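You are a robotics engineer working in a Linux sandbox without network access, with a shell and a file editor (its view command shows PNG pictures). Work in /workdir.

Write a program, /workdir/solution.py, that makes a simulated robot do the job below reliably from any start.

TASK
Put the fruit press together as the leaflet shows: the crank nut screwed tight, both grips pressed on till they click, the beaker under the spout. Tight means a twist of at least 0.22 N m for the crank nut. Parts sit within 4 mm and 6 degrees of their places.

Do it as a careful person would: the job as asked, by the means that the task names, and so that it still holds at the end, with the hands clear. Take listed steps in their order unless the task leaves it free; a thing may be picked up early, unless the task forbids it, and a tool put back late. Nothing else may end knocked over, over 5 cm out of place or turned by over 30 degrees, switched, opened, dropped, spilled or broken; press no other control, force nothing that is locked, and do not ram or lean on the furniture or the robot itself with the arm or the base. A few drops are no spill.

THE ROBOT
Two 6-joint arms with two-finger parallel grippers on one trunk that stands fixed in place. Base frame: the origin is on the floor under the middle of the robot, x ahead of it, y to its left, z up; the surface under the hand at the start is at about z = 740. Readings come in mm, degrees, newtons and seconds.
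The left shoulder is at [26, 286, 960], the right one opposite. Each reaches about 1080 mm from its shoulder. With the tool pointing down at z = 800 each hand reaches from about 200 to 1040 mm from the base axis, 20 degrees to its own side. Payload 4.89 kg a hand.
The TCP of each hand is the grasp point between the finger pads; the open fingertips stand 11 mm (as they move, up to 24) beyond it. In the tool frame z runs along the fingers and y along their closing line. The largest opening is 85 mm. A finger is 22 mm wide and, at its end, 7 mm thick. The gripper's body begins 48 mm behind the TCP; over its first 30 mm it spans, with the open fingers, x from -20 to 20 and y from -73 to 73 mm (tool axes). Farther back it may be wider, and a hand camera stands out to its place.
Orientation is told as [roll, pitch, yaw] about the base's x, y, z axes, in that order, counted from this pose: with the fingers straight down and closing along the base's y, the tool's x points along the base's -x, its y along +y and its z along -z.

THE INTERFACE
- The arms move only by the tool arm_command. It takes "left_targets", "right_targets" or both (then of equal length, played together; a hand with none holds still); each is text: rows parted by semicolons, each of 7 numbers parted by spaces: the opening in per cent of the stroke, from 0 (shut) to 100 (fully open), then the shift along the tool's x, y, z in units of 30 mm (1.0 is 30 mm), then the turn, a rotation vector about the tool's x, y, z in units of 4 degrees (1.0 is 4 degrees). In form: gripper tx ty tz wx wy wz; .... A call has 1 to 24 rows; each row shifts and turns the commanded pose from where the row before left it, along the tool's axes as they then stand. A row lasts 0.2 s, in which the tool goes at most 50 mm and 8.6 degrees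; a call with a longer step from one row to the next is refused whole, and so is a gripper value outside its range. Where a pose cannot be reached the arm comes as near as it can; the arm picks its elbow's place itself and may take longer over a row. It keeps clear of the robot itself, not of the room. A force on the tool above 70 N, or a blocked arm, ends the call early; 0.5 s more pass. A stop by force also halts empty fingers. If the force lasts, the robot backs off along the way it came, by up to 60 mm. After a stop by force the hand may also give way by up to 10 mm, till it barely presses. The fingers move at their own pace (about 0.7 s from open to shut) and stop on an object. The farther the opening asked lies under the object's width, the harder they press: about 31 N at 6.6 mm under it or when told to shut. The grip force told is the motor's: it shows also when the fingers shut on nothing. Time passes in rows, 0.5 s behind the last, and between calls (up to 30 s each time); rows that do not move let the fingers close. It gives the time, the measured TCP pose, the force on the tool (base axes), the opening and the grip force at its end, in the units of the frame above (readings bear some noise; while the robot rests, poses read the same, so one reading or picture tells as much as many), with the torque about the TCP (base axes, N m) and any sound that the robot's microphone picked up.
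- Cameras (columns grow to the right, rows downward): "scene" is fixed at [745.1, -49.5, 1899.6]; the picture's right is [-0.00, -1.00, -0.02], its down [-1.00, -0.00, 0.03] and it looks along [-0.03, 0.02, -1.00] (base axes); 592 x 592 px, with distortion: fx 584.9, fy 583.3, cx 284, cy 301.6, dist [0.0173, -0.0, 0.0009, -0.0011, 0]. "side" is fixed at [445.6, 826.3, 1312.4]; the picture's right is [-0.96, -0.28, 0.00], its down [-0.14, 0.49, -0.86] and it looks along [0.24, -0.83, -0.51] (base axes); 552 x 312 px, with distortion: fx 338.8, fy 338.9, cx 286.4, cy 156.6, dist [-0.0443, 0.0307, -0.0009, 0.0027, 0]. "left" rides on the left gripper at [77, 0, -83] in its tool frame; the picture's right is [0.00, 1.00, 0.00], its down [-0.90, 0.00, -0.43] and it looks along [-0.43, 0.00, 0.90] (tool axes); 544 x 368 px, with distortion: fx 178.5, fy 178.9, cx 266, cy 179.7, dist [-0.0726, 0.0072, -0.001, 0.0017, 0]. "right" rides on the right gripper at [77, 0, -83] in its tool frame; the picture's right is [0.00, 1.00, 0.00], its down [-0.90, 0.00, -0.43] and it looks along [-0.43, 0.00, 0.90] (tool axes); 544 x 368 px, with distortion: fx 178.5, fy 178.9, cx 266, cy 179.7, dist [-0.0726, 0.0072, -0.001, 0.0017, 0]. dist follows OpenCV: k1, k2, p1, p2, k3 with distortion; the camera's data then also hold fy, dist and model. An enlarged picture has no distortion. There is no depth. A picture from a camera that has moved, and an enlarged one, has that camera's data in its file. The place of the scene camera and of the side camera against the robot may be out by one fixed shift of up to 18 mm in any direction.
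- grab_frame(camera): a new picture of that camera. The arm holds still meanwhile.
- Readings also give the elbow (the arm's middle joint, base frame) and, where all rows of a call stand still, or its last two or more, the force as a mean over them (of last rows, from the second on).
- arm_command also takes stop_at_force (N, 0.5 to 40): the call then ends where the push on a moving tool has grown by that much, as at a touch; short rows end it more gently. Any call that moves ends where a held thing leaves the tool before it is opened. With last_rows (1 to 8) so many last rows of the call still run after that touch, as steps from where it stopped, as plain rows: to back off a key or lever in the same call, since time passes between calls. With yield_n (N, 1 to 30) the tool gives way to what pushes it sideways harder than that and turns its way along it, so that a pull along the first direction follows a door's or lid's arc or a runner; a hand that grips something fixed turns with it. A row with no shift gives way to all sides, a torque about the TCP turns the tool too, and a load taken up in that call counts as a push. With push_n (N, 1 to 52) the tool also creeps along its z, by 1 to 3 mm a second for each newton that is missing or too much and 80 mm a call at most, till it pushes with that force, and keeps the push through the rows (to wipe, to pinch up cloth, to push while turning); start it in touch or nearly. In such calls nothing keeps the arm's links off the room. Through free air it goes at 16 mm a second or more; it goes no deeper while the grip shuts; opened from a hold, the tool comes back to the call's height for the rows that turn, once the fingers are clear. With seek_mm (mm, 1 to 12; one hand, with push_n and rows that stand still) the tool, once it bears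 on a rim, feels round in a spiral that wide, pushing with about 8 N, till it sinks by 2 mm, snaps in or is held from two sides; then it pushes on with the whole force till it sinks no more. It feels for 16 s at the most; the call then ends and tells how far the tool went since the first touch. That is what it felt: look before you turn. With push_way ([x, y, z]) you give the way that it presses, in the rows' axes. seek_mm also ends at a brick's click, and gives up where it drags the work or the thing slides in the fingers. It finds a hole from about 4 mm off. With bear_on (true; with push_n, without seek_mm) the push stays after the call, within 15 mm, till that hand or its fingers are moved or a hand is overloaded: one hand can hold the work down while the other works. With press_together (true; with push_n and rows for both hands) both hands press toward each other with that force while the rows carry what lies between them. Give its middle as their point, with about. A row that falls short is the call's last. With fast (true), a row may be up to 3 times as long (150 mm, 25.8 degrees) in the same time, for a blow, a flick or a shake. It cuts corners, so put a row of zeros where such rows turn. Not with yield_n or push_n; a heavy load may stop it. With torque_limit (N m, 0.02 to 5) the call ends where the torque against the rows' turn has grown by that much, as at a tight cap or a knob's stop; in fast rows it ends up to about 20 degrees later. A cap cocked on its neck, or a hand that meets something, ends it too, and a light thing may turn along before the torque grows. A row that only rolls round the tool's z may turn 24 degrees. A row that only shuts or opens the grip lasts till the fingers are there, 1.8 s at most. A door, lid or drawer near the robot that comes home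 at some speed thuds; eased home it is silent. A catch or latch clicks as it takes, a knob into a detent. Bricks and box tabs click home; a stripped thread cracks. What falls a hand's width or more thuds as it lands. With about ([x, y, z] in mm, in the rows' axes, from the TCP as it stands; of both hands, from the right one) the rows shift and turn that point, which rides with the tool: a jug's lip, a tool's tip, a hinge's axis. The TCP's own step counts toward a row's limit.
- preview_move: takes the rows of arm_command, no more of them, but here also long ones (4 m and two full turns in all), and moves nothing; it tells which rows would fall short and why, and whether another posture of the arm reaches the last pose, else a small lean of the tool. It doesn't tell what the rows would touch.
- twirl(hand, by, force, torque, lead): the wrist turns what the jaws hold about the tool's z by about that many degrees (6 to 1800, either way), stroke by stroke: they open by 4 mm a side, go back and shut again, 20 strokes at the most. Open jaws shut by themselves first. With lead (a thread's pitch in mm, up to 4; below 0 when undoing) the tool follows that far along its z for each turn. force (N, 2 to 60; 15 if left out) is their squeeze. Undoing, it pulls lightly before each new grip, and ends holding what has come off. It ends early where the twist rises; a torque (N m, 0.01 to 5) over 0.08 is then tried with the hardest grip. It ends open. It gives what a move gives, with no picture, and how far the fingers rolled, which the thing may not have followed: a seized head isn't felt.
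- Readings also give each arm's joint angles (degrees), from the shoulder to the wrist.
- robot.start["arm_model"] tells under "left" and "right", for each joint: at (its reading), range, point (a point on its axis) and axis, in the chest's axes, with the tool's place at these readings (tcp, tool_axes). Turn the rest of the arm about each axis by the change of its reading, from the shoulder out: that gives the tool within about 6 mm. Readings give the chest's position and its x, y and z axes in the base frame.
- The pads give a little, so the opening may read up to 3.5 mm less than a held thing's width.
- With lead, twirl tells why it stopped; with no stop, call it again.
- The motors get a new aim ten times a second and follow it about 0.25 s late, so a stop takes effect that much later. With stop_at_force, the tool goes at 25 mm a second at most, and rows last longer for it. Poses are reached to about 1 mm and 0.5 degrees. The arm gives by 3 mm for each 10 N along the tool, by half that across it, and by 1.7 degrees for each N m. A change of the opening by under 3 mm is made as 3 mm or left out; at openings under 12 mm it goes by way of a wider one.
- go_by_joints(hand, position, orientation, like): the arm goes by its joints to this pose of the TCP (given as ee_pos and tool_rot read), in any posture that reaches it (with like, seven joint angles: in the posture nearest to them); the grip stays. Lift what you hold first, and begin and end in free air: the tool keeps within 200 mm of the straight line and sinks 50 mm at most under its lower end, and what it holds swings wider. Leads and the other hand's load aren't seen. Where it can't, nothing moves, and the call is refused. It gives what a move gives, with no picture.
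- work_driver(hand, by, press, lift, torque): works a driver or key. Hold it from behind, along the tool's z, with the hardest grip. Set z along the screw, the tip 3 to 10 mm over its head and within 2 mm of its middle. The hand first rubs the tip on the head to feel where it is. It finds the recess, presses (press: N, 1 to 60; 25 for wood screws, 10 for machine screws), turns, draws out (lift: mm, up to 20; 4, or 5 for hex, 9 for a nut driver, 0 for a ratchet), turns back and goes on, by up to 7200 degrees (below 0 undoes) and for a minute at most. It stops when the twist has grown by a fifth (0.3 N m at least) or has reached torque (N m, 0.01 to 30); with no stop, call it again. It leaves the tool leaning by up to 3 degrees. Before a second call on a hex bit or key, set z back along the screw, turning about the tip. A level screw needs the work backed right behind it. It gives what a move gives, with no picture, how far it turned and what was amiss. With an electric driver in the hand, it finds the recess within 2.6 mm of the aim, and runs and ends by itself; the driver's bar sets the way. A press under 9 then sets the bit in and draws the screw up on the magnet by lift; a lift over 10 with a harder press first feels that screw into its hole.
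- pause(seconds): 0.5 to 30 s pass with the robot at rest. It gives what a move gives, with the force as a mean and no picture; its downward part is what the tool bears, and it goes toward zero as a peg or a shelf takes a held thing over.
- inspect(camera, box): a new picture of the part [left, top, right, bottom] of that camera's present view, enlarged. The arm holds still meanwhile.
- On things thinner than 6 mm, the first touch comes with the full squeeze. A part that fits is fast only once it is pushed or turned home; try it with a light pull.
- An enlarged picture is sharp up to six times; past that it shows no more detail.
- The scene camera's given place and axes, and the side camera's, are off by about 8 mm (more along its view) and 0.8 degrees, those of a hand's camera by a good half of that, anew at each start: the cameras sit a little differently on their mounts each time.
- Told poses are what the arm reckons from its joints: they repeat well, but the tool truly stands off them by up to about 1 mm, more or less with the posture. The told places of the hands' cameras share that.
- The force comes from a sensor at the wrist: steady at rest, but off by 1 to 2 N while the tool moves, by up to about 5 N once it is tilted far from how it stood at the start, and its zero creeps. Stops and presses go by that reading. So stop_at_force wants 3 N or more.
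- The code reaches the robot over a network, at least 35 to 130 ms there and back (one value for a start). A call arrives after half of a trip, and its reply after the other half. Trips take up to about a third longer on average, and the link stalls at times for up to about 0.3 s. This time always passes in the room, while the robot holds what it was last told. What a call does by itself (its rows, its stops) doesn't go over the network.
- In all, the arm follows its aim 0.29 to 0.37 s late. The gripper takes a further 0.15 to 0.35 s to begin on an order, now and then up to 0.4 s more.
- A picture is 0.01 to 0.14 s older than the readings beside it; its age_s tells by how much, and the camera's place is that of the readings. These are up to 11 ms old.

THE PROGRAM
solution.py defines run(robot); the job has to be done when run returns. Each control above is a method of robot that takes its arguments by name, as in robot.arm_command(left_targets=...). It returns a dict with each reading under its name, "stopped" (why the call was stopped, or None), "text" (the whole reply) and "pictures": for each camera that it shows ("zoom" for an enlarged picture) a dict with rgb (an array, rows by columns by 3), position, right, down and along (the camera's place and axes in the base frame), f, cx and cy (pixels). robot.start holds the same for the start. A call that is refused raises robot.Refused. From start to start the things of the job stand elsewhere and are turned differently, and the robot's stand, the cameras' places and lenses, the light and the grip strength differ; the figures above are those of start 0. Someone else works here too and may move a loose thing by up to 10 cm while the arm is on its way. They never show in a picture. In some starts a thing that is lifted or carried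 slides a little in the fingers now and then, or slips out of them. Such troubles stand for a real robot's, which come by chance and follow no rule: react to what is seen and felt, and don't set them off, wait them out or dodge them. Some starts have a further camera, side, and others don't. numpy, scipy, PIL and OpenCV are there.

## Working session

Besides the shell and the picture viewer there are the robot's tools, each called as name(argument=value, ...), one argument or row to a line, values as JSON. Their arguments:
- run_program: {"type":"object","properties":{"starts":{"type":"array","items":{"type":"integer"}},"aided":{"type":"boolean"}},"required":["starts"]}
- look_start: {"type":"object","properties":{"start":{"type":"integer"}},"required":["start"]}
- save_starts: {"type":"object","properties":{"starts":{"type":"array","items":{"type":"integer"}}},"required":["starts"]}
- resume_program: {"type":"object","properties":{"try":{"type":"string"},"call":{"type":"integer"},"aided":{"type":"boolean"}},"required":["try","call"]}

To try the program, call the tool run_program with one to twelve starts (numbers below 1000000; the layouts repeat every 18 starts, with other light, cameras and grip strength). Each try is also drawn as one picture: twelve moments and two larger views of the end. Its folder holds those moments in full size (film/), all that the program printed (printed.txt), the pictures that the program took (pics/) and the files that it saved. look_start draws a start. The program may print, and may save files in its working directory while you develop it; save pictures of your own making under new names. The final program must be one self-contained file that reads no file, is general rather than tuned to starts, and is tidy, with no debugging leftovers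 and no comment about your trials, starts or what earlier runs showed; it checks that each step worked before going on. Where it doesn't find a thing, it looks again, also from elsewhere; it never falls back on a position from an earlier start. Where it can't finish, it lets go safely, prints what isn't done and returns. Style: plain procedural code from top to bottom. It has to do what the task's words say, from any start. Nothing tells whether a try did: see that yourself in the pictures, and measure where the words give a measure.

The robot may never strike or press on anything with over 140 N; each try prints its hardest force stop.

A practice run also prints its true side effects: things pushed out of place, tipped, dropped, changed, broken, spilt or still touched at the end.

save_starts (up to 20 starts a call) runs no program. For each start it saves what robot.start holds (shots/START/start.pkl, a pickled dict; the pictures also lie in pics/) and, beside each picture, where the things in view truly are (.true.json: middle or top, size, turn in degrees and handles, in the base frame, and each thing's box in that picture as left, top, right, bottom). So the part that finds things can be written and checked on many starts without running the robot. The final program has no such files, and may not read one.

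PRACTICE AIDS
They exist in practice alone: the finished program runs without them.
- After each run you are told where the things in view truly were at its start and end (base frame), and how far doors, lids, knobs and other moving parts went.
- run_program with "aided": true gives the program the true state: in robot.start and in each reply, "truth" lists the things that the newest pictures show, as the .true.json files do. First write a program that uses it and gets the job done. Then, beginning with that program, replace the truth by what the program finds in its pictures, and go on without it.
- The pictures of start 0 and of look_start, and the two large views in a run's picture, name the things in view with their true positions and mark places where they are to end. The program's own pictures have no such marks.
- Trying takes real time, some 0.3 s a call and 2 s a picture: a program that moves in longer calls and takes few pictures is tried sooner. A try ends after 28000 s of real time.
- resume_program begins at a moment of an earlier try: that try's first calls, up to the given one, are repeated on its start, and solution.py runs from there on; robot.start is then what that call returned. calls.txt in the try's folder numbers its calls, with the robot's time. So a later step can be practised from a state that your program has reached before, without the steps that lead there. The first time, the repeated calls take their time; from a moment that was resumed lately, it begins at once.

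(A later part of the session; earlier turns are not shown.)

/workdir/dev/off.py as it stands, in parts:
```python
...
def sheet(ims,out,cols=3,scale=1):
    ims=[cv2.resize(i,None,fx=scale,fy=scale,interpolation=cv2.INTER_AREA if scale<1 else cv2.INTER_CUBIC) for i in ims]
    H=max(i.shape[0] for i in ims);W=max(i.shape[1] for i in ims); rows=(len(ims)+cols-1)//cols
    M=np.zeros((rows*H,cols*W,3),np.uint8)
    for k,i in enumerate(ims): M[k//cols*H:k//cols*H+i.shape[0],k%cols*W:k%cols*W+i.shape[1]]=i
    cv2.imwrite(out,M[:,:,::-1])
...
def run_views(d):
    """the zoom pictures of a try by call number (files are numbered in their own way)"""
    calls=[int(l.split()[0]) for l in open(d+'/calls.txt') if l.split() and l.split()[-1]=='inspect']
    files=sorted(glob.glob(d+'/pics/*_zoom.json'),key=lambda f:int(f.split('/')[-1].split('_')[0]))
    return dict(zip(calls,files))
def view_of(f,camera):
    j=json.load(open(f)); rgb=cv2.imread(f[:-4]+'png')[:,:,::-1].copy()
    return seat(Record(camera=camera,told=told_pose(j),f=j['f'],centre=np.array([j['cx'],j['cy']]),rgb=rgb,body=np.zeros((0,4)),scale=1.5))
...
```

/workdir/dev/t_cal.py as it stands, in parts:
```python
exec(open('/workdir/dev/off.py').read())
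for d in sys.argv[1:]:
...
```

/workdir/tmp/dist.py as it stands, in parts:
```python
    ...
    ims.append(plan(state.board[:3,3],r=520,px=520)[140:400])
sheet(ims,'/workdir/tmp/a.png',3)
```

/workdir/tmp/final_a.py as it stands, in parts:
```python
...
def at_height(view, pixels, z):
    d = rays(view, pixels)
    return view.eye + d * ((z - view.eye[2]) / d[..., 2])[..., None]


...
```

run_program(
  starts=[109,110,111,112,113,114,115,116,125],
)

```text
start 109: the program ran to its end; ended at 1651 s after 855 calls; force stops 0; side effects: none; picture: runs/023_start109/film.png
truly, at the start (base frame, mm): drain disc middle [745.0, -120.0, 762.0], turned -90.0 degrees; pressing plate middle [779.0, -285.0, 765.0], turned -16.0 degrees; packing block middle [638.0, -57.0, 770.0], turned 86.0 degrees; packing block middle [616.0, -138.0, 770.0], turned 137.0 degrees; thrust washer middle [585.0, -329.0, 757.0], turned 105.0 degrees; oak stave middle [567.0, 518.0, 753.0], turned -89.0 degrees; oak stave middle [506.0, 348.0, 779.0], turned -90.0 degrees; oak stave middle [609.0, 261.0, 807.0], turned -18.0 degrees; oak stave middle [595.0, 233.0, 807.0], turned -90.0 degrees; oak stave middle [619.0, 328.0, 774.0], turned 102.0 degrees; oak stave middle [608.0, 436.0, 807.0], turned -141.0 degrees; oak stave middle [549.0, 355.0, 776.0], turned -12.0 degrees; oak stave middle [574.0, 306.0, 773.0], turned -78.0 degrees; oak stave middle [493.0, -2.0, 757.0], turned -137.0 degrees; oak stave middle [506.0, 46.0, 757.0], turned -134.0 degrees; iron hoop middle [725.0, 410.0, 761.0], turned -90.0 degrees
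truly, at the end (base frame, mm): drain disc middle [700.0, 81.0, 828.0], turned -122.0 degrees; pressing plate middle [700.0, 79.0, 851.0], turned 58.0 degrees; packing block middle [701.0, 80.0, 882.0], turned 122.0 degrees; packing block middle [701.0, 80.0, 918.0], turned -164.0 degrees; thrust washer middle [700.0, 80.0, 941.0], turned 175.0 degrees; oak stave middle [636.0, 79.0, 873.0], turned -90.0 degrees; oak stave middle [680.0, 18.0, 873.0], turned 162.0 degrees; oak stave middle [765.0, 80.0, 873.0], turned -90.0 degrees; oak stave middle [752.0, 118.0, 873.0], turned -54.0 degrees; oak stave middle [720.0, 19.0, 873.0], turned -162.0 degrees; oak stave middle [752.0, 42.0, 873.0], turned -126.0 degrees; oak stave middle [720.0, 142.0, 873.0], turned 162.0 degrees; oak stave middle [680.0, 141.0, 873.0], turned -162.0 degrees; oak stave middle [648.0, 119.0, 873.0], turned 54.0 degrees; oak stave middle [648.0, 41.0, 873.0], turned 126.0 degrees; iron hoop middle [700.0, 79.0, 921.0], turned -102.0 degrees

start 110: the program ran to its end; ended at 1471 s after 760 calls; force stops 0; side effects: none; picture: runs/023_start110/film.png
truly, at the start (base frame, mm): drain disc middle [541.0, -149.0, 762.0], turned 90.0 degrees; pressing plate middle [569.0, -321.0, 765.0], turned -105.0 degrees; packing block middle [368.0, -123.0, 770.0], turned 166.0 degrees; packing block middle [375.0, -250.0, 770.0], turned -90.0 degrees; thrust washer middle [384.0, -386.0, 757.0], turned 72.0 degrees; oak stave middle [295.0, 449.0, 807.0], turned -152.0 degrees; oak stave middle [299.0, 237.0, 807.0], turned 71.0 degrees; oak stave middle [512.0, 263.0, 757.0], turned -89.0 degrees; oak stave middle [391.0, 173.0, 757.0], turned -140.0 degrees; oak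 stave middle [254.0, 104.0, 757.0], turned 32.0 degrees; oak stave middle [226.0, 446.0, 757.0], turned -35.0 degrees; oak stave middle [235.0, 138.0, 770.0], turned -43.0 degrees; oak stave middle [247.0, 52.0, 807.0], turned -130.0 degrees; oak stave middle [505.0, 215.0, 757.0], turned 73.0 degrees; oak stave middle [510.0, 171.0, 757.0], turned 87.0 degrees; iron hoop middle [475.0, 360.0, 761.0], turned -90.0 degrees
truly, at the end (base frame, mm): drain disc middle [450.0, 30.0, 828.0], turned 146.0 degrees; pressing plate middle [450.0, 30.0, 851.0], turned -22.0 degrees; packing block middle [450.0, 30.0, 882.0], turned -141.0 degrees; packing block middle [450.0, 30.0, 918.0], turned -6.0 degrees; thrust washer middle [450.0, 30.0, 941.0], turned 149.0 degrees; oak stave middle [514.0, 29.0, 873.0], turned 90.0 degrees; oak stave middle [503.0, 67.0, 873.0], turned -54.0 degrees; oak stave middle [430.0, 92.0, 873.0], turned 18.0 degrees; oak stave middle [430.0, -32.0, 873.0], turned 161.0 degrees; oak stave middle [471.0, 91.0, 873.0], turned -18.0 degrees; oak stave middle [385.0, 30.0, 873.0], turned 90.0 degrees; oak stave middle [470.0, -30.0, 873.0], turned 18.0 degrees; oak stave middle [503.0, -9.0, 873.0], turned -126.0 degrees; oak stave middle [398.0, -7.0, 873.0], turned 126.0 degrees; oak stave middle [398.0, 68.0, 873.0], turned 54.0 degrees; iron hoop middle [450.0, 30.0, 922.0], turned -132.0 degrees

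start 111: the program ran to its end; ended at 2062 s after 1159 calls; force stops 0; side effects: fp grip1 on the floor; picture: runs/023_start111/film.png
truly, at the start (base frame, mm): drain disc middle [787.0, -193.0, 762.0], turned 6.0 degrees; pressing plate middle [795.0, -320.0, 765.0], turned -90.0 degrees; packing block middle [652.0, -131.0, 770.0], turned -31.0 degrees; packing block middle [676.0, -276.0, 770.0], turned 149.0 degrees; thrust washer middle [613.0, -404.0, 755.0], turned -163.0 degrees; oak stave middle [628.0, 454.0, 807.0], turned -32.0 degrees; oak stave middle [535.0, 215.0, 766.0], turned -50.0 degrees; oak stave middle [533.0, 345.0, 807.0], turned 61.0 degrees; oak stave middle [549.0, 144.0, 771.0], turned -97.0 degrees; oak stave middle [568.0, 78.0, 757.0], turned -177.0 degrees; oak stave middle [669.0, 383.0, 757.0], turned -178.0 degrees; oak stave middle [688.0, 240.0, 757.0], turned 142.0 degrees; oak stave middle [597.0, 322.0, 807.0], turned 43.0 degrees; oak stave middle [532.0, 114.0, 757.0], turned 5.0 degrees; oak stave middle [832.0, 239.0, 757.0], turned -168.0 degrees; iron hoop middle [775.0, 360.0, 761.0], turned -90.0 degrees
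truly, at the end (base frame, mm): drain disc middle [750.0, 30.0, 828.0], turned -22.0 degrees; pressing plate middle [750.0, 30.0, 851.0], turned -48.0 degrees; packing block middle [750.0, 30.0, 918.0], turned 26.0 degrees; packing block middle [750.0, 30.0, 882.0], turned -177.0 degrees; thrust washer middle [749.0, 30.0, 941.0], turned -55.0 degrees; oak stave middle [802.0, -8.0, 873.0], turned 54.0 degrees; oak stave middle [769.0, -32.0, 873.0], turned -162.0 degrees; oak stave middle [803.0, 68.0, 873.0], turned -54.0 degrees; oak stave middle [730.0, -31.0, 873.0], turned 162.0 degrees; oak stave middle [697.0, 68.0, 873.0], turned -126.0 degrees; oak stave middle [685.0, 30.0, 873.0], turned 90.0 degrees; oak stave middle [729.0, 91.0, 873.0], turned 18.0 degrees; oak stave middle [815.0, 29.0, 873.0], turned -90.0 degrees; oak stave middle [698.0, -8.0, 873.0], turned -54.0 degrees; oak stave middle [769.0, 91.0, 873.0], turned -18.0 degrees; iron hoop middle [749.0, 31.0, 921.0], turned -122.0 degrees
Not done: second grip, beaker. Stopped because the grip is gone from its place.

start 112: the program ran to its end; ended at 2752 s after 1558 calls; force stops 0; side effects: none; picture: runs/023_start112/film.png
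truly, at the start (base frame, mm): drain disc middle [751.0, -88.0, 762.0], turned 7.0 degrees; pressing plate middle [814.0, -247.0, 765.0], turned 0.0 degrees; packing block middle [646.0, -12.0, 770.0], turned -5.0 degrees; packing block middle [571.0, -154.0, 770.0], turned -81.0 degrees; thrust washer middle [673.0, -303.0, 756.0], turned -99.0 degrees; oak stave middle [529.0, 527.0, 757.0], turned 168.0 degrees; oak stave middle [554.0, 458.0, 807.0], turned -90.0 degrees; oak stave middle [690.0, 333.0, 757.0], turned -179.0 degrees; oak stave middle [569.0, 273.0, 799.0], turned 176.0 degrees; oak stave middle [534.0, 217.0, 757.0], turned 48.0 degrees; oak stave middle [578.0, 433.0, 773.0], turned -52.0 degrees; oak stave middle [664.0, 452.0, 807.0], turned 11.0 degrees; oak stave middle [731.0, 291.0, 757.0], turned 11.0 degrees; oak stave middle [754.0, 362.0, 807.0], turned -167.0 degrees; oak stave middle [531.0, 371.0, 766.0], turned -87.0 degrees; iron hoop middle [775.0, 460.0, 761.0], turned -90.0 degrees
truly, at the end (base frame, mm): drain disc middle [749.0, 131.0, 828.0], turned -35.0 degrees; pressing plate middle [749.0, 131.0, 851.0], turned 81.0 degrees; packing block middle [749.0, 131.0, 882.0], turned 62.0 degrees; packing block middle [749.0, 131.0, 918.0], turned -108.0 degrees; thrust washer middle [749.0, 131.0, 941.0], turned -111.0 degrees; oak stave middle [684.0, 131.0, 873.0], turned -90.0 degrees; oak stave middle [814.0, 131.0, 873.0], turned 90.0 degrees; oak stave middle [697.0, 169.0, 873.0], turned -126.0 degrees; oak stave middle [801.0, 92.0, 873.0], turned -126.0 degrees; oak stave middle [698.0, 92.0, 873.0], turned 126.0 degrees; oak stave middle [770.0, 192.0, 873.0], turned 162.0 degrees; oak stave middle [802.0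, 168.0, 873.0], turned -54.0 degrees; oak stave middle [730.0, 192.0, 873.0], turned 18.0 degrees; oak stave middle [770.0, 69.0, 873.0], turned -162.0 degrees; oak stave middle [729.0, 69.0, 873.0], turned 162.0 degrees; iron hoop middle [749.0, 129.0, 921.0], turned -150.0 degrees
Not done: second grip, beaker. Stopped because the grip cannot be grasped.

start 113: the program ran to its end; ended at 1645 s after 826 calls; force stops 0; side effects: none; picture: runs/023_start113/film.png
truly, at the start (base frame, mm): drain disc middle [605.0, -127.0, 762.0], turned 9.0 degrees; pressing plate middle [545.0, -270.0, 765.0], turned -90.0 degrees; packing block middle [389.0, -64.0, 770.0], turned 1.0 degrees; packing block middle [416.0, -165.0, 770.0], turned -115.0 degrees; thrust washer middle [426.0, -355.0, 755.0], turned 31.0 degrees; oak stave middle [387.0, 518.0, 754.0], turned 99.0 degrees; oak stave middle [366.0, 299.0, 773.0], turned 91.0 degrees; oak stave middle [589.0, 267.0, 757.0], turned -179.0 degrees; oak stave middle [468.0, 213.0, 757.0], turned 125.0 degrees; oak stave middle [305.0, 30.0, 757.0], turned -148.0 degrees; oak stave middle [410.0, 439.0, 807.0], turned -106.0 degrees; oak stave middle [505.0, 280.0, 774.0], turned 65.0 degrees; oak stave middle [289.0, 187.0, 757.0], turned 59.0 degrees; oak stave middle [477.0, 261.0, 807.0], turned -131.0 degrees; oak stave middle [435.0, 255.0, 766.0], turned 140.0 degrees; iron hoop middle [525.0, 410.0, 761.0], turned -90.0 degrees
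truly, at the end (base frame, mm): drain disc middle [500.0, 80.0, 828.0], turned -14.0 degrees; pressing plate middle [500.0, 80.0, 851.0], turned -23.0 degrees; packing block middle [500.0, 80.0, 882.0], turned 39.0 degrees; packing block middle [500.0, 80.0, 918.0], turned -61.0 degrees; thrust washer middle [500.0, 80.0, 941.0], turned 160.0 degrees; oak stave middle [448.0, 118.0, 873.0], turned 54.0 degrees; oak stave middle [552.0, 118.0, 873.0], turned 126.0 degrees; oak stave middle [447.0, 42.0, 873.0], turned 126.0 degrees; oak stave middle [480.0, 142.0, 873.0], turned -162.0 degrees; oak stave middle [479.0, 18.0, 873.0], turned 161.0 degrees; oak stave middle [565.0, 79.0, 873.0], turned 90.0 degrees; oak stave middle [520.0, 19.0, 873.0], turned -162.0 degrees; oak stave middle [520.0, 141.0, 873.0], turned -18.0 degrees; oak stave middle [552.0, 42.0, 873.0], turned -126.0 degrees; oak stave middle [435.0, 80.0, 873.0], turned -90.0 degrees; iron hoop middle [501.0, 80.0, 921.0], turned -91.0 degrees

start 114: the program ran to its end; ended at 1715 s after 844 calls; force stops 0; side effects: none; picture: runs/023_start114/film.png
truly, at the start (base frame, mm): drain disc middle [851.0, -91.0, 762.0], turned -2.0 degrees; pressing plate middle [891.0, -276.0, 765.0], turned -154.0 degrees; packing block middle [716.0, -91.0, 770.0], turned -74.0 degrees; packing block middle [692.0, -228.0, 770.0], turned 47.0 degrees; thrust washer middle [598.0, -316.0, 757.0], turned 92.0 degrees; oak stave middle [703.0, 505.0, 757.0], turned 66.0 degrees; oak stave middle [596.0, 355.0, 772.0], turned 126.0 degrees; oak stave middle [567.0, 175.0, 754.0], turned -7.0 degrees; oak stave middle [623.0, 306.0, 772.0], turned -33.0 degrees; oak stave middle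 [669.0, 311.0, 807.0], turned 29.0 degrees; oak stave middle [563.0, 365.0, 752.0], turned 2.0 degrees; oak stave middle [703.0, 385.0, 807.0], turned 75.0 degrees; oak stave middle [720.0, 307.0, 757.0], turned -173.0 degrees; oak stave middle [717.0, 205.0, 807.0], turned -159.0 degrees; oak stave middle [805.0, 214.0, 757.0], turned -75.0 degrees; iron hoop middle [825.0, 410.0, 761.0], turned -90.0 degrees
truly, at the end (base frame, mm): drain disc middle [800.0, 79.0, 828.0], turned -30.0 degrees; pressing plate middle [800.0, 80.0, 851.0], turned -90.0 degrees; packing block middle [799.0, 80.0, 882.0], turned -13.0 degrees; packing block middle [800.0, 80.0, 918.0], turned 118.0 degrees; thrust washer middle [800.0, 80.0, 941.0], turned 124.0 degrees; oak stave middle [780.0, 18.0, 873.0], turned 161.0 degrees; oak stave middle [819.0, 141.0, 873.0], turned -18.0 degrees; oak stave middle [780.0, 141.0, 873.0], turned 18.0 degrees; oak stave middle [820.0, 18.0, 873.0], turned -162.0 degrees; oak stave middle [852.0, 118.0, 873.0], turned -54.0 degrees; oak stave middle [748.0, 118.0, 873.0], turned 54.0 degrees; oak stave middle [853.0, 41.0, 873.0], turned 54.0 degrees; oak stave middle [735.0, 80.0, 873.0], turned 90.0 degrees; oak stave middle [865.0, 80.0, 873.0], turned 90.0 degrees; oak stave middle [748.0, 42.0, 873.0], turned -54.0 degrees; iron hoop middle [801.0, 80.0, 921.0], turned -132.0 degrees

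start 115: the program ran to its end; ended at 1769 s after 867 calls; force stops 0; side effects: none; picture: runs/023_start115/film.png
truly, at the start (base frame, mm): drain disc middle [854.0, -141.0, 762.0], turned 96.0 degrees; pressing plate middle [897.0, -298.0, 765.0], turned 157.0 degrees; packing block middle [725.0, -110.0, 770.0], turned -90.0 degrees; packing block middle [716.0, -208.0, 770.0], turned 178.0 degrees; thrust washer middle [703.0, -274.0, 757.0], turned -62.0 degrees; oak stave middle [632.0, 446.0, 807.0], turned -104.0 degrees; oak stave middle [721.0, 360.0, 757.0], turned -169.0 degrees; oak stave middle [853.0, 298.0, 757.0], turned -113.0 degrees; oak stave middle [608.0, 61.0, 757.0], turned 32.0 degrees; oak stave middle [659.0, 273.0, 807.0], turned -115.0 degrees; oak stave middle [576.0, 363.0, 757.0], turned -178.0 degrees; oak stave middle [761.0, 252.0, 757.0], turned -177.0 degrees; oak stave middle [720.0, 251.0, 807.0], turned 63.0 degrees; oak stave middle [638.0, 335.0, 807.0], turned 78.0 degrees; oak stave middle [687.0, -55.0, 757.0], turned 131.0 degrees; iron hoop middle [825.0, 410.0, 761.0], turned -90.0 degrees
truly, at the end (base frame, mm): drain disc middle [801.0, 80.0, 828.0], turned 104.0 degrees; pressing plate middle [799.0, 80.0, 851.0], turned -137.0 degrees; packing block middle [800.0, 80.0, 918.0], turned -35.0 degrees; packing block middle [800.0, 80.0, 882.0], turned -120.0 degrees; thrust washer middle [703.0, -274.0, 757.0], turned -62.0 degrees; oak stave middle [853.0, 118.0, 873.0], turned 126.0 degrees; oak stave middle [747.0, 42.0, 873.0], turned -54.0 degrees; oak stave middle [820.0, 142.0, 873.0], turned 162.0 degrees; oak stave middle [780.0, 141.0, 873.0], turned -162.0 degrees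; oak stave middle [820.0, 19.0, 873.0], turned -162.0 degrees; oak stave middle [747.0, 118.0, 873.0], turned 54.0 degrees; oak stave middle [876.0, 156.0, 761.0], turned 49.0 degrees; oak stave middle [852.0, 41.0, 873.0], turned 54.0 degrees; oak stave middle [865.0, 79.0, 873.0], turned -90.0 degrees; oak stave middle [779.0, 19.0, 873.0], turned -18.0 degrees; iron hoop middle [825.0, 410.0, 761.0], turned -90.0 degrees
Not done: stave 10, hoop, washer, crank nut, first grip, second grip, beaker. Stopped because the stave cannot be grasped.

start 116: the program ran to its end; ended at 1656 s after 818 calls; force stops 0; side effects: none; picture: runs/023_start116/film.png
truly, at the start (base frame, mm): drain disc middle [829.0, -92.0, 762.0], turned 90.0 degrees; pressing plate middle [852.0, -249.0, 765.0], turned -28.0 degrees; packing block middle [681.0, -30.0, 770.0], turned 20.0 degrees; packing block middle [672.0, -129.0, 770.0], turned 67.0 degrees; thrust washer middle [682.0, -308.0, 754.0], turned 152.0 degrees; oak stave middle [596.0, 493.0, 757.0], turned 172.0 degrees; oak stave middle [545.0, 151.0, 757.0], turned 7.0 degrees; oak stave middle [588.0, 211.0, 760.0], turned 175.0 degrees; oak stave middle [668.0, 287.0, 757.0], turned 179.0 degrees; oak stave middle [669.0, 376.0, 807.0], turned -101.0 degrees; oak stave middle [534.0, 572.0, 753.0], turned -65.0 degrees; oak stave middle [602.0, 333.0, 807.0], turned -147.0 degrees; oak stave middle [739.0, 252.0, 757.0], turned 84.0 degrees; oak stave middle [613.0, 393.0, 807.0], turned 80.0 degrees; oak stave middle [741.0, 278.0, 763.0], turned -97.0 degrees; iron hoop middle [775.0, 460.0, 761.0], turned -90.0 degrees
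truly, at the end (base frame, mm): drain disc middle [751.0, 130.0, 828.0], turned 60.0 degrees; pressing plate middle [750.0, 130.0, 851.0], turned 37.0 degrees; packing block middle [749.0, 130.0, 882.0], turned 74.0 degrees; packing block middle [749.0, 130.0, 918.0], turned 128.0 degrees; thrust washer middle [749.0, 130.0, 941.0], turned -108.0 degrees; oak stave middle [685.0, 131.0, 873.0], turned -90.0 degrees; oak stave middle [770.0, 192.0, 873.0], turned -17.0 degrees; oak stave middle [769.0, 68.0, 873.0], turned -162.0 degrees; oak stave middle [697.0, 168.0, 873.0], turned 54.0 degrees; oak stave middle [814.0, 129.0, 873.0], turned 90.0 degrees; oak stave middle [729.0, 68.0, 873.0], turned 162.0 degrees; oak stave middle [802.0, 92.0, 873.0], turned -126.0 degrees; oak stave middle [698.0, 92.0, 873.0], turned -54.0 degrees; oak stave middle [802.0, 167.0, 873.0], turned -54.0 degrees; oak stave middle [729.0, 192.0, 873.0], turned -162.0 degrees; iron hoop middle [749.0, 129.0, 921.0], turned -120.0 degrees

start 125: the program ran to its end; ended at 1601 s after 822 calls; force stops 0; side effects: none; picture: runs/023_start125/film.png
truly, at the start (base frame, mm): drain disc middle [476.0, -191.0, 762.0], turned 0.0 degrees; pressing plate middle [695.0, -320.0, 765.0], turned -90.0 degrees; packing block middle [577.0, -178.0, 770.0], turned 4.0 degrees; packing block middle [649.0, -152.0, 770.0], turned 72.0 degrees; thrust washer middle [575.0, -340.0, 757.0], turned -90.0 degrees; oak stave middle [571.0, 464.0, 756.0], turned 37.0 degrees; oak stave middle [524.0, 190.0, 773.0], turned 132.0 degrees; oak stave middle [589.0, 121.0, 804.0], turned 25.0 degrees; oak stave middle [444.0, 28.0, 775.0], turned 143.0 degrees; oak stave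 middle [564.0, 256.0, 807.0], turned 14.0 degrees; oak stave middle [427.0, 470.0, 795.0], turned 31.0 degrees; oak stave middle [604.0, 183.0, 757.0], turned 118.0 degrees; oak stave middle [489.0, 298.0, 807.0], turned -103.0 degrees; oak stave middle [559.0, 351.0, 757.0], turned 179.0 degrees; oak stave middle [736.0, 182.0, 757.0], turned 158.0 degrees; iron hoop middle [675.0, 360.0, 761.0], turned -90.0 degrees
truly, at the end (base frame, mm): drain disc middle [650.0, 31.0, 828.0], turned -27.0 degrees; pressing plate middle [649.0, 29.0, 851.0], turned -31.0 degrees; packing block middle [650.0, 29.0, 918.0], turned 71.0 degrees; packing block middle [650.0, 29.0, 882.0], turned 105.0 degrees; thrust washer middle [650.0, 30.0, 941.0], turned -54.0 degrees; oak stave middle [598.0, -8.0, 873.0], turned -54.0 degrees; oak stave middle [670.0, 92.0, 873.0], turned 162.0 degrees; oak stave middle [715.0, 30.0, 873.0], turned -90.0 degrees; oak stave middle [629.0, -32.0, 873.0], turned 162.0 degrees; oak stave middle [671.0, -32.0, 873.0], turned 18.0 degrees; oak stave middle [702.0, 68.0, 873.0], turned -54.0 degrees; oak stave middle [629.0, 92.0, 873.0], turned -162.0 degrees; oak stave middle [702.0, -9.0, 873.0], turned -126.0 degrees; oak stave middle [584.0, 30.0, 873.0], turned -90.0 degrees; oak stave middle [597.0, 68.0, 873.0], turned 54.0 degrees; iron hoop middle [650.0, 29.0, 921.0], turned -65.0 degrees
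```

```bash
cd /workdir
ls runs/023_start111 runs/023_start111/film; ls runs/023_start111/pics | wc -l; head -5 runs/023_start111/calls.txt; sed -n '690,900p' runs/023_start111/calls.txt | awk '{printf "%s:%s:%s ", $1, $2, substr($NF,1,3)}' | fold -w 200
```

```text
runs/023_start111:
calls.txt
film
film.png
pics
printed.txt
solution.py

runs/023_start111/film:
00_0s.png
01_49s.png
02_103s.png
03_188s.png
04_292s.png
05_461s.png
06_708s.png
07_927s.png
08_1143s.png
09_1413s.png
10_1744s.png
11_2062s.png
1026
1 3.2 s arm_command
2 6.5 s arm_command
3 6.5 s inspect
4 11.6 s arm_command
5 11.6 s inspect
690:1246.6:arm 691:1249.2:arm 692:1250.8:arm 693:1250.8:ins 694:1250.9:ins 695:1251.0:ins 696:1251.1:ins 697:1255.7:arm 698:1256.6:arm 699:1257.7:arm 700:1259.6:arm 701:1327.0:twi 702:1382.5:twi 703:1
413.2:twi 704:1438.4:twi 705:1439.7:arm 706:1441.4:arm 707:1441.4:ins 708:1441.5:ins 709:1441.6:ins 710:1441.7:ins 711:1445.7:arm 712:1445.7:ins 713:1448.4:arm 714:1448.5:ins 715:1450.3:arm 716:1450.4
:ins 717:1455.4:arm 718:1458.3:arm 719:1458.4:ins 720:1460.9:arm 721:1462.4:arm 722:1465.5:arm 723:1467.7:arm 724:1468.6:arm 725:1471.6:arm 726:1471.7:ins 727:1473.2:arm 728:1473.3:ins 729:1474.8:arm 
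730:1474.9:ins 731:1476.4:arm 732:1476.5:ins 733:1479.0:arm 734:1479.1:ins 735:1480.8:arm 736:1480.9:ins 737:1482.7:arm 738:1482.7:ins 739:1486.7:arm 740:1489.6:arm 741:1489.6:ins 742:1492.2:arm 743:1
493.5:arm 744:1496.6:arm 745:1502.7:arm 746:1506.3:arm 747:1506.4:ins 748:1506.5:ins 749:1506.6:ins 750:1506.6:ins 751:1507.9:arm 752:1510.4:arm 753:1510.4:ins 754:1510.5:ins 755:1510.6:ins 756:1510.7
:ins 757:1511.9:arm 758:1513.2:arm 759:1515.3:arm 760:1516.7:arm 761:1518.4:arm 762:1518.4:ins 763:1518.5:ins 764:1518.6:ins 765:1518.7:ins 766:1519.0:ins 767:1519.0:ins 768:1519.1:ins 769:1519.2:ins 
770:1523.3:arm 771:1523.4:ins 772:1526.2:arm 773:1526.2:ins 774:1528.1:arm 775:1528.1:ins 776:1531.2:arm 777:1531.3:ins 778:1535.0:arm 779:1535.1:ins 780:1536.9:arm 781:1537.0:ins 782:1540.2:arm 783:1
540.3:ins 784:1542.6:arm 785:1542.6:ins 786:1546.7:arm 787:1546.8:ins 788:1549.8:arm 789:1549.9:ins 790:1552.7:arm 791:1552.8:ins 792:1556.9:arm 793:1556.9:ins 794:1560.5:arm 795:1560.6:ins 796:1562.3
:arm 797:1562.4:ins 798:1564.4:arm 799:1564.4:ins 800:1566.2:arm 801:1566.3:ins 802:1571.8:arm 803:1573.6:arm 804:1573.6:ins 805:1576.3:arm 806:1576.3:ins 807:1580.4:arm 808:1586.0:arm 809:1586.0:ins 
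810:1588.9:arm 811:1588.9:ins 812:1591.4:arm 813:1591.4:ins 814:1593.2:arm 815:1593.3:ins 816:1595.1:arm 817:1595.1:ins 818:1597.0:arm 819:1597.0:ins 820:1600.2:arm 821:1600.3:ins 822:1602.9:arm 823:1
602.9:ins 824:1607.1:arm 825:1607.1:ins 826:1610.0:arm 827:1610.0:ins 828:1612.7:arm 829:1612.8:ins 830:1616.8:arm 831:1616.9:ins 832:1620.9:arm 833:1621.0:ins 834:1622.8:arm 835:1622.8:ins 836:1625.5
:arm 837:1625.5:ins 838:1629.3:arm 839:1629.3:ins 840:1631.1:arm 841:1631.1:ins 842:1633.7:arm 843:1633.8:ins 844:1637.8:arm 845:1637.9:ins 846:1637.9:ins 847:1638.1:ins 848:1638.2:ins 849:1638.3:ins 
850:1638.3:ins 851:1638.4:ins 852:1638.4:ins 853:1638.5:ins 854:1638.6:ins 855:1638.6:ins 856:1638.7:ins 857:1653.2:arm 858:1653.2:ins 859:1655.0:arm 860:1655.1:ins 861:1656.9:arm 862:1656.9:ins 863:1
661.1:arm 864:1664.0:arm 865:1664.1:ins 866:1666.7:arm 867:1668.2:arm 868:1670.1:arm 869:1672.7:arm 870:1678.0:arm 871:1678.0:ins 872:1680.2:arm 873:1680.2:ins 874:1682.0:arm 875:1682.1:ins 876:1685.2
:arm 877:1685.2:ins 878:1687.7:arm 879:1687.7:ins 880:1691.3:arm 881:1691.3:ins 882:1692.9:arm 883:1692.9:ins 884:1695.7:arm 885:1695.8:ins 886:1697.5:arm 887:1697.6:ins 888:1699.4:arm 889:1699.4:ins 
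890:1702.2:arm 891:1702.3:ins 892:1704.0:arm 893:1704.1:ins 894:1706.0:arm 895:1706.1:ins 896:1708.4:arm 897:1708.4:ins 898:1710.2:arm 899:1710.2:ins 900:1712.9:arm 
```

View /workdir/runs/023_start111/film.png

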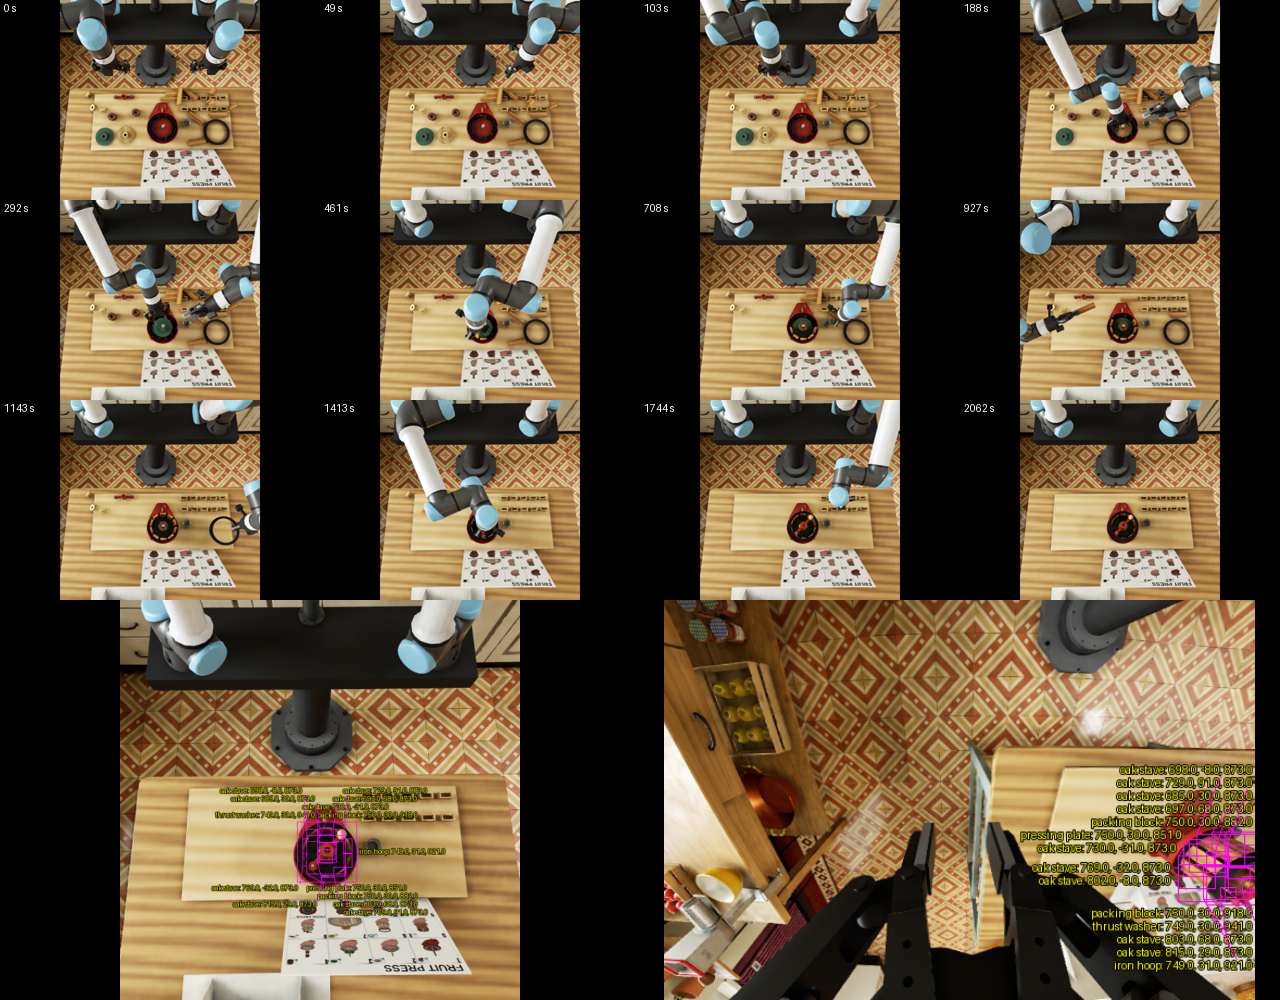

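View /workdir/runs/023_start112/film.png

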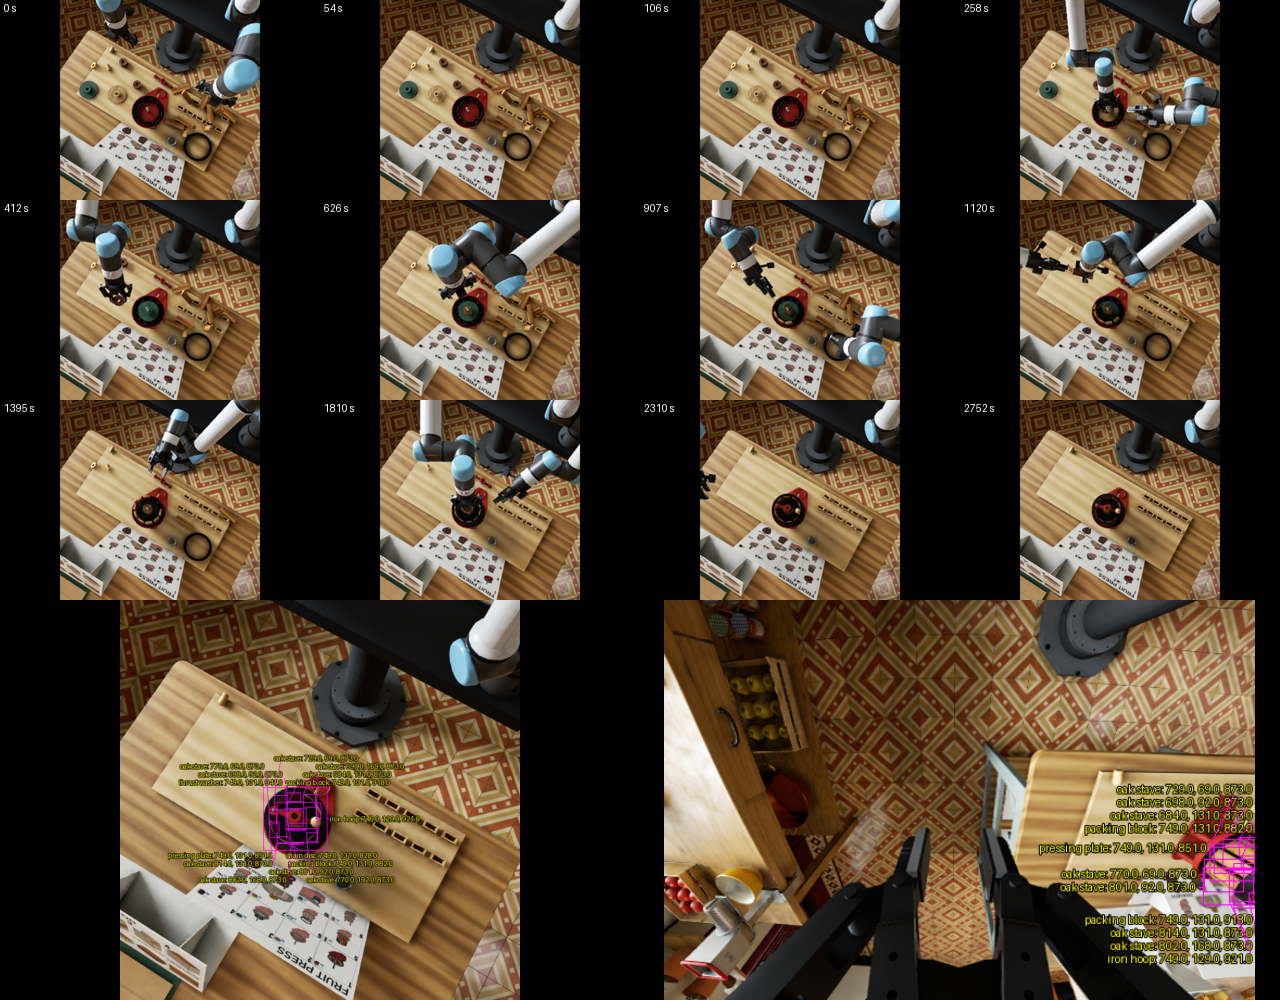

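View /workdir/runs/023_start115/film.png

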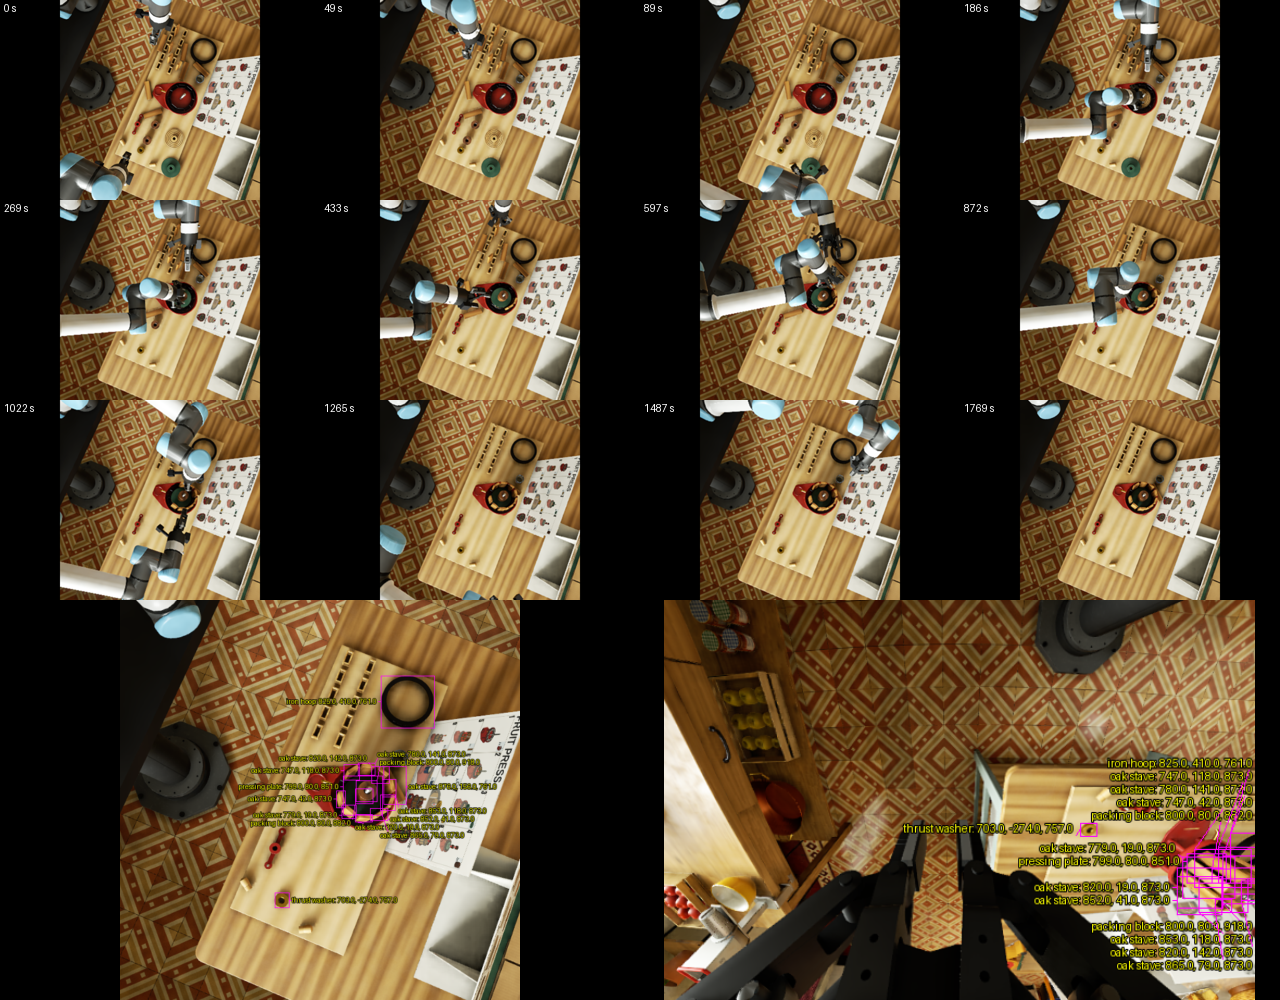

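```bash
cd /workdir && cat > dev/pv.py <<'EOF'
# python dev/pv.py RUNDIR from to [cols scale] : sheet of the zoom pictures between two calls
exec(open('/workdir/dev/off.py').read())
d,a,b=sys.argv[1],int(sys.argv[2]),int(sys.argv[3]); R=run_views(d); ims=[]
for c in sorted(R):
    if a<=c<=b:
        v=view_of(R[c],'left'); im=cv2.resize(v.rgb,(544,368)); p=at_height(v,np.array(v.rgb.shape[1::-1])/2,760)
        cv2.putText(im,f'{c} eye{v.eye.round().astype(int)} at{p[:2].round().astype(int)}',(5,22),0,.7,(255,255,255),2); ims.append(im)
sheet(ims,'/workdir/tmp/a.png',int(sys.argv[4]) if len(sys.argv)>4 else 4,float(sys.argv[5]) if len(sys.argv)>5 else .7)
EOF
OMP_NUM_THREADS=1 python dev/pv.py runs/023_start111 711 745; ls runs/023_start111/pics | sed -n 800,830p
```

```text
770_zoom.png
772_zoom.json
772_zoom.png
774_zoom.json
774_zoom.png
777_zoom.json
777_zoom.png
784_zoom.json
784_zoom.png
786_zoom.json
786_zoom.png
788_zoom.json
788_zoom.png
790_zoom.json
790_zoom.png
792_zoom.json
792_zoom.png
794_zoom.json
794_zoom.png
796_zoom.json
796_zoom.png
800_zoom.json
800_zoom.png
806_zoom.json
806_zoom.png
807_zoom.json
807_zoom.png
808_zoom.json
808_zoom.png
809_zoom.json
809_zoom.png
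```

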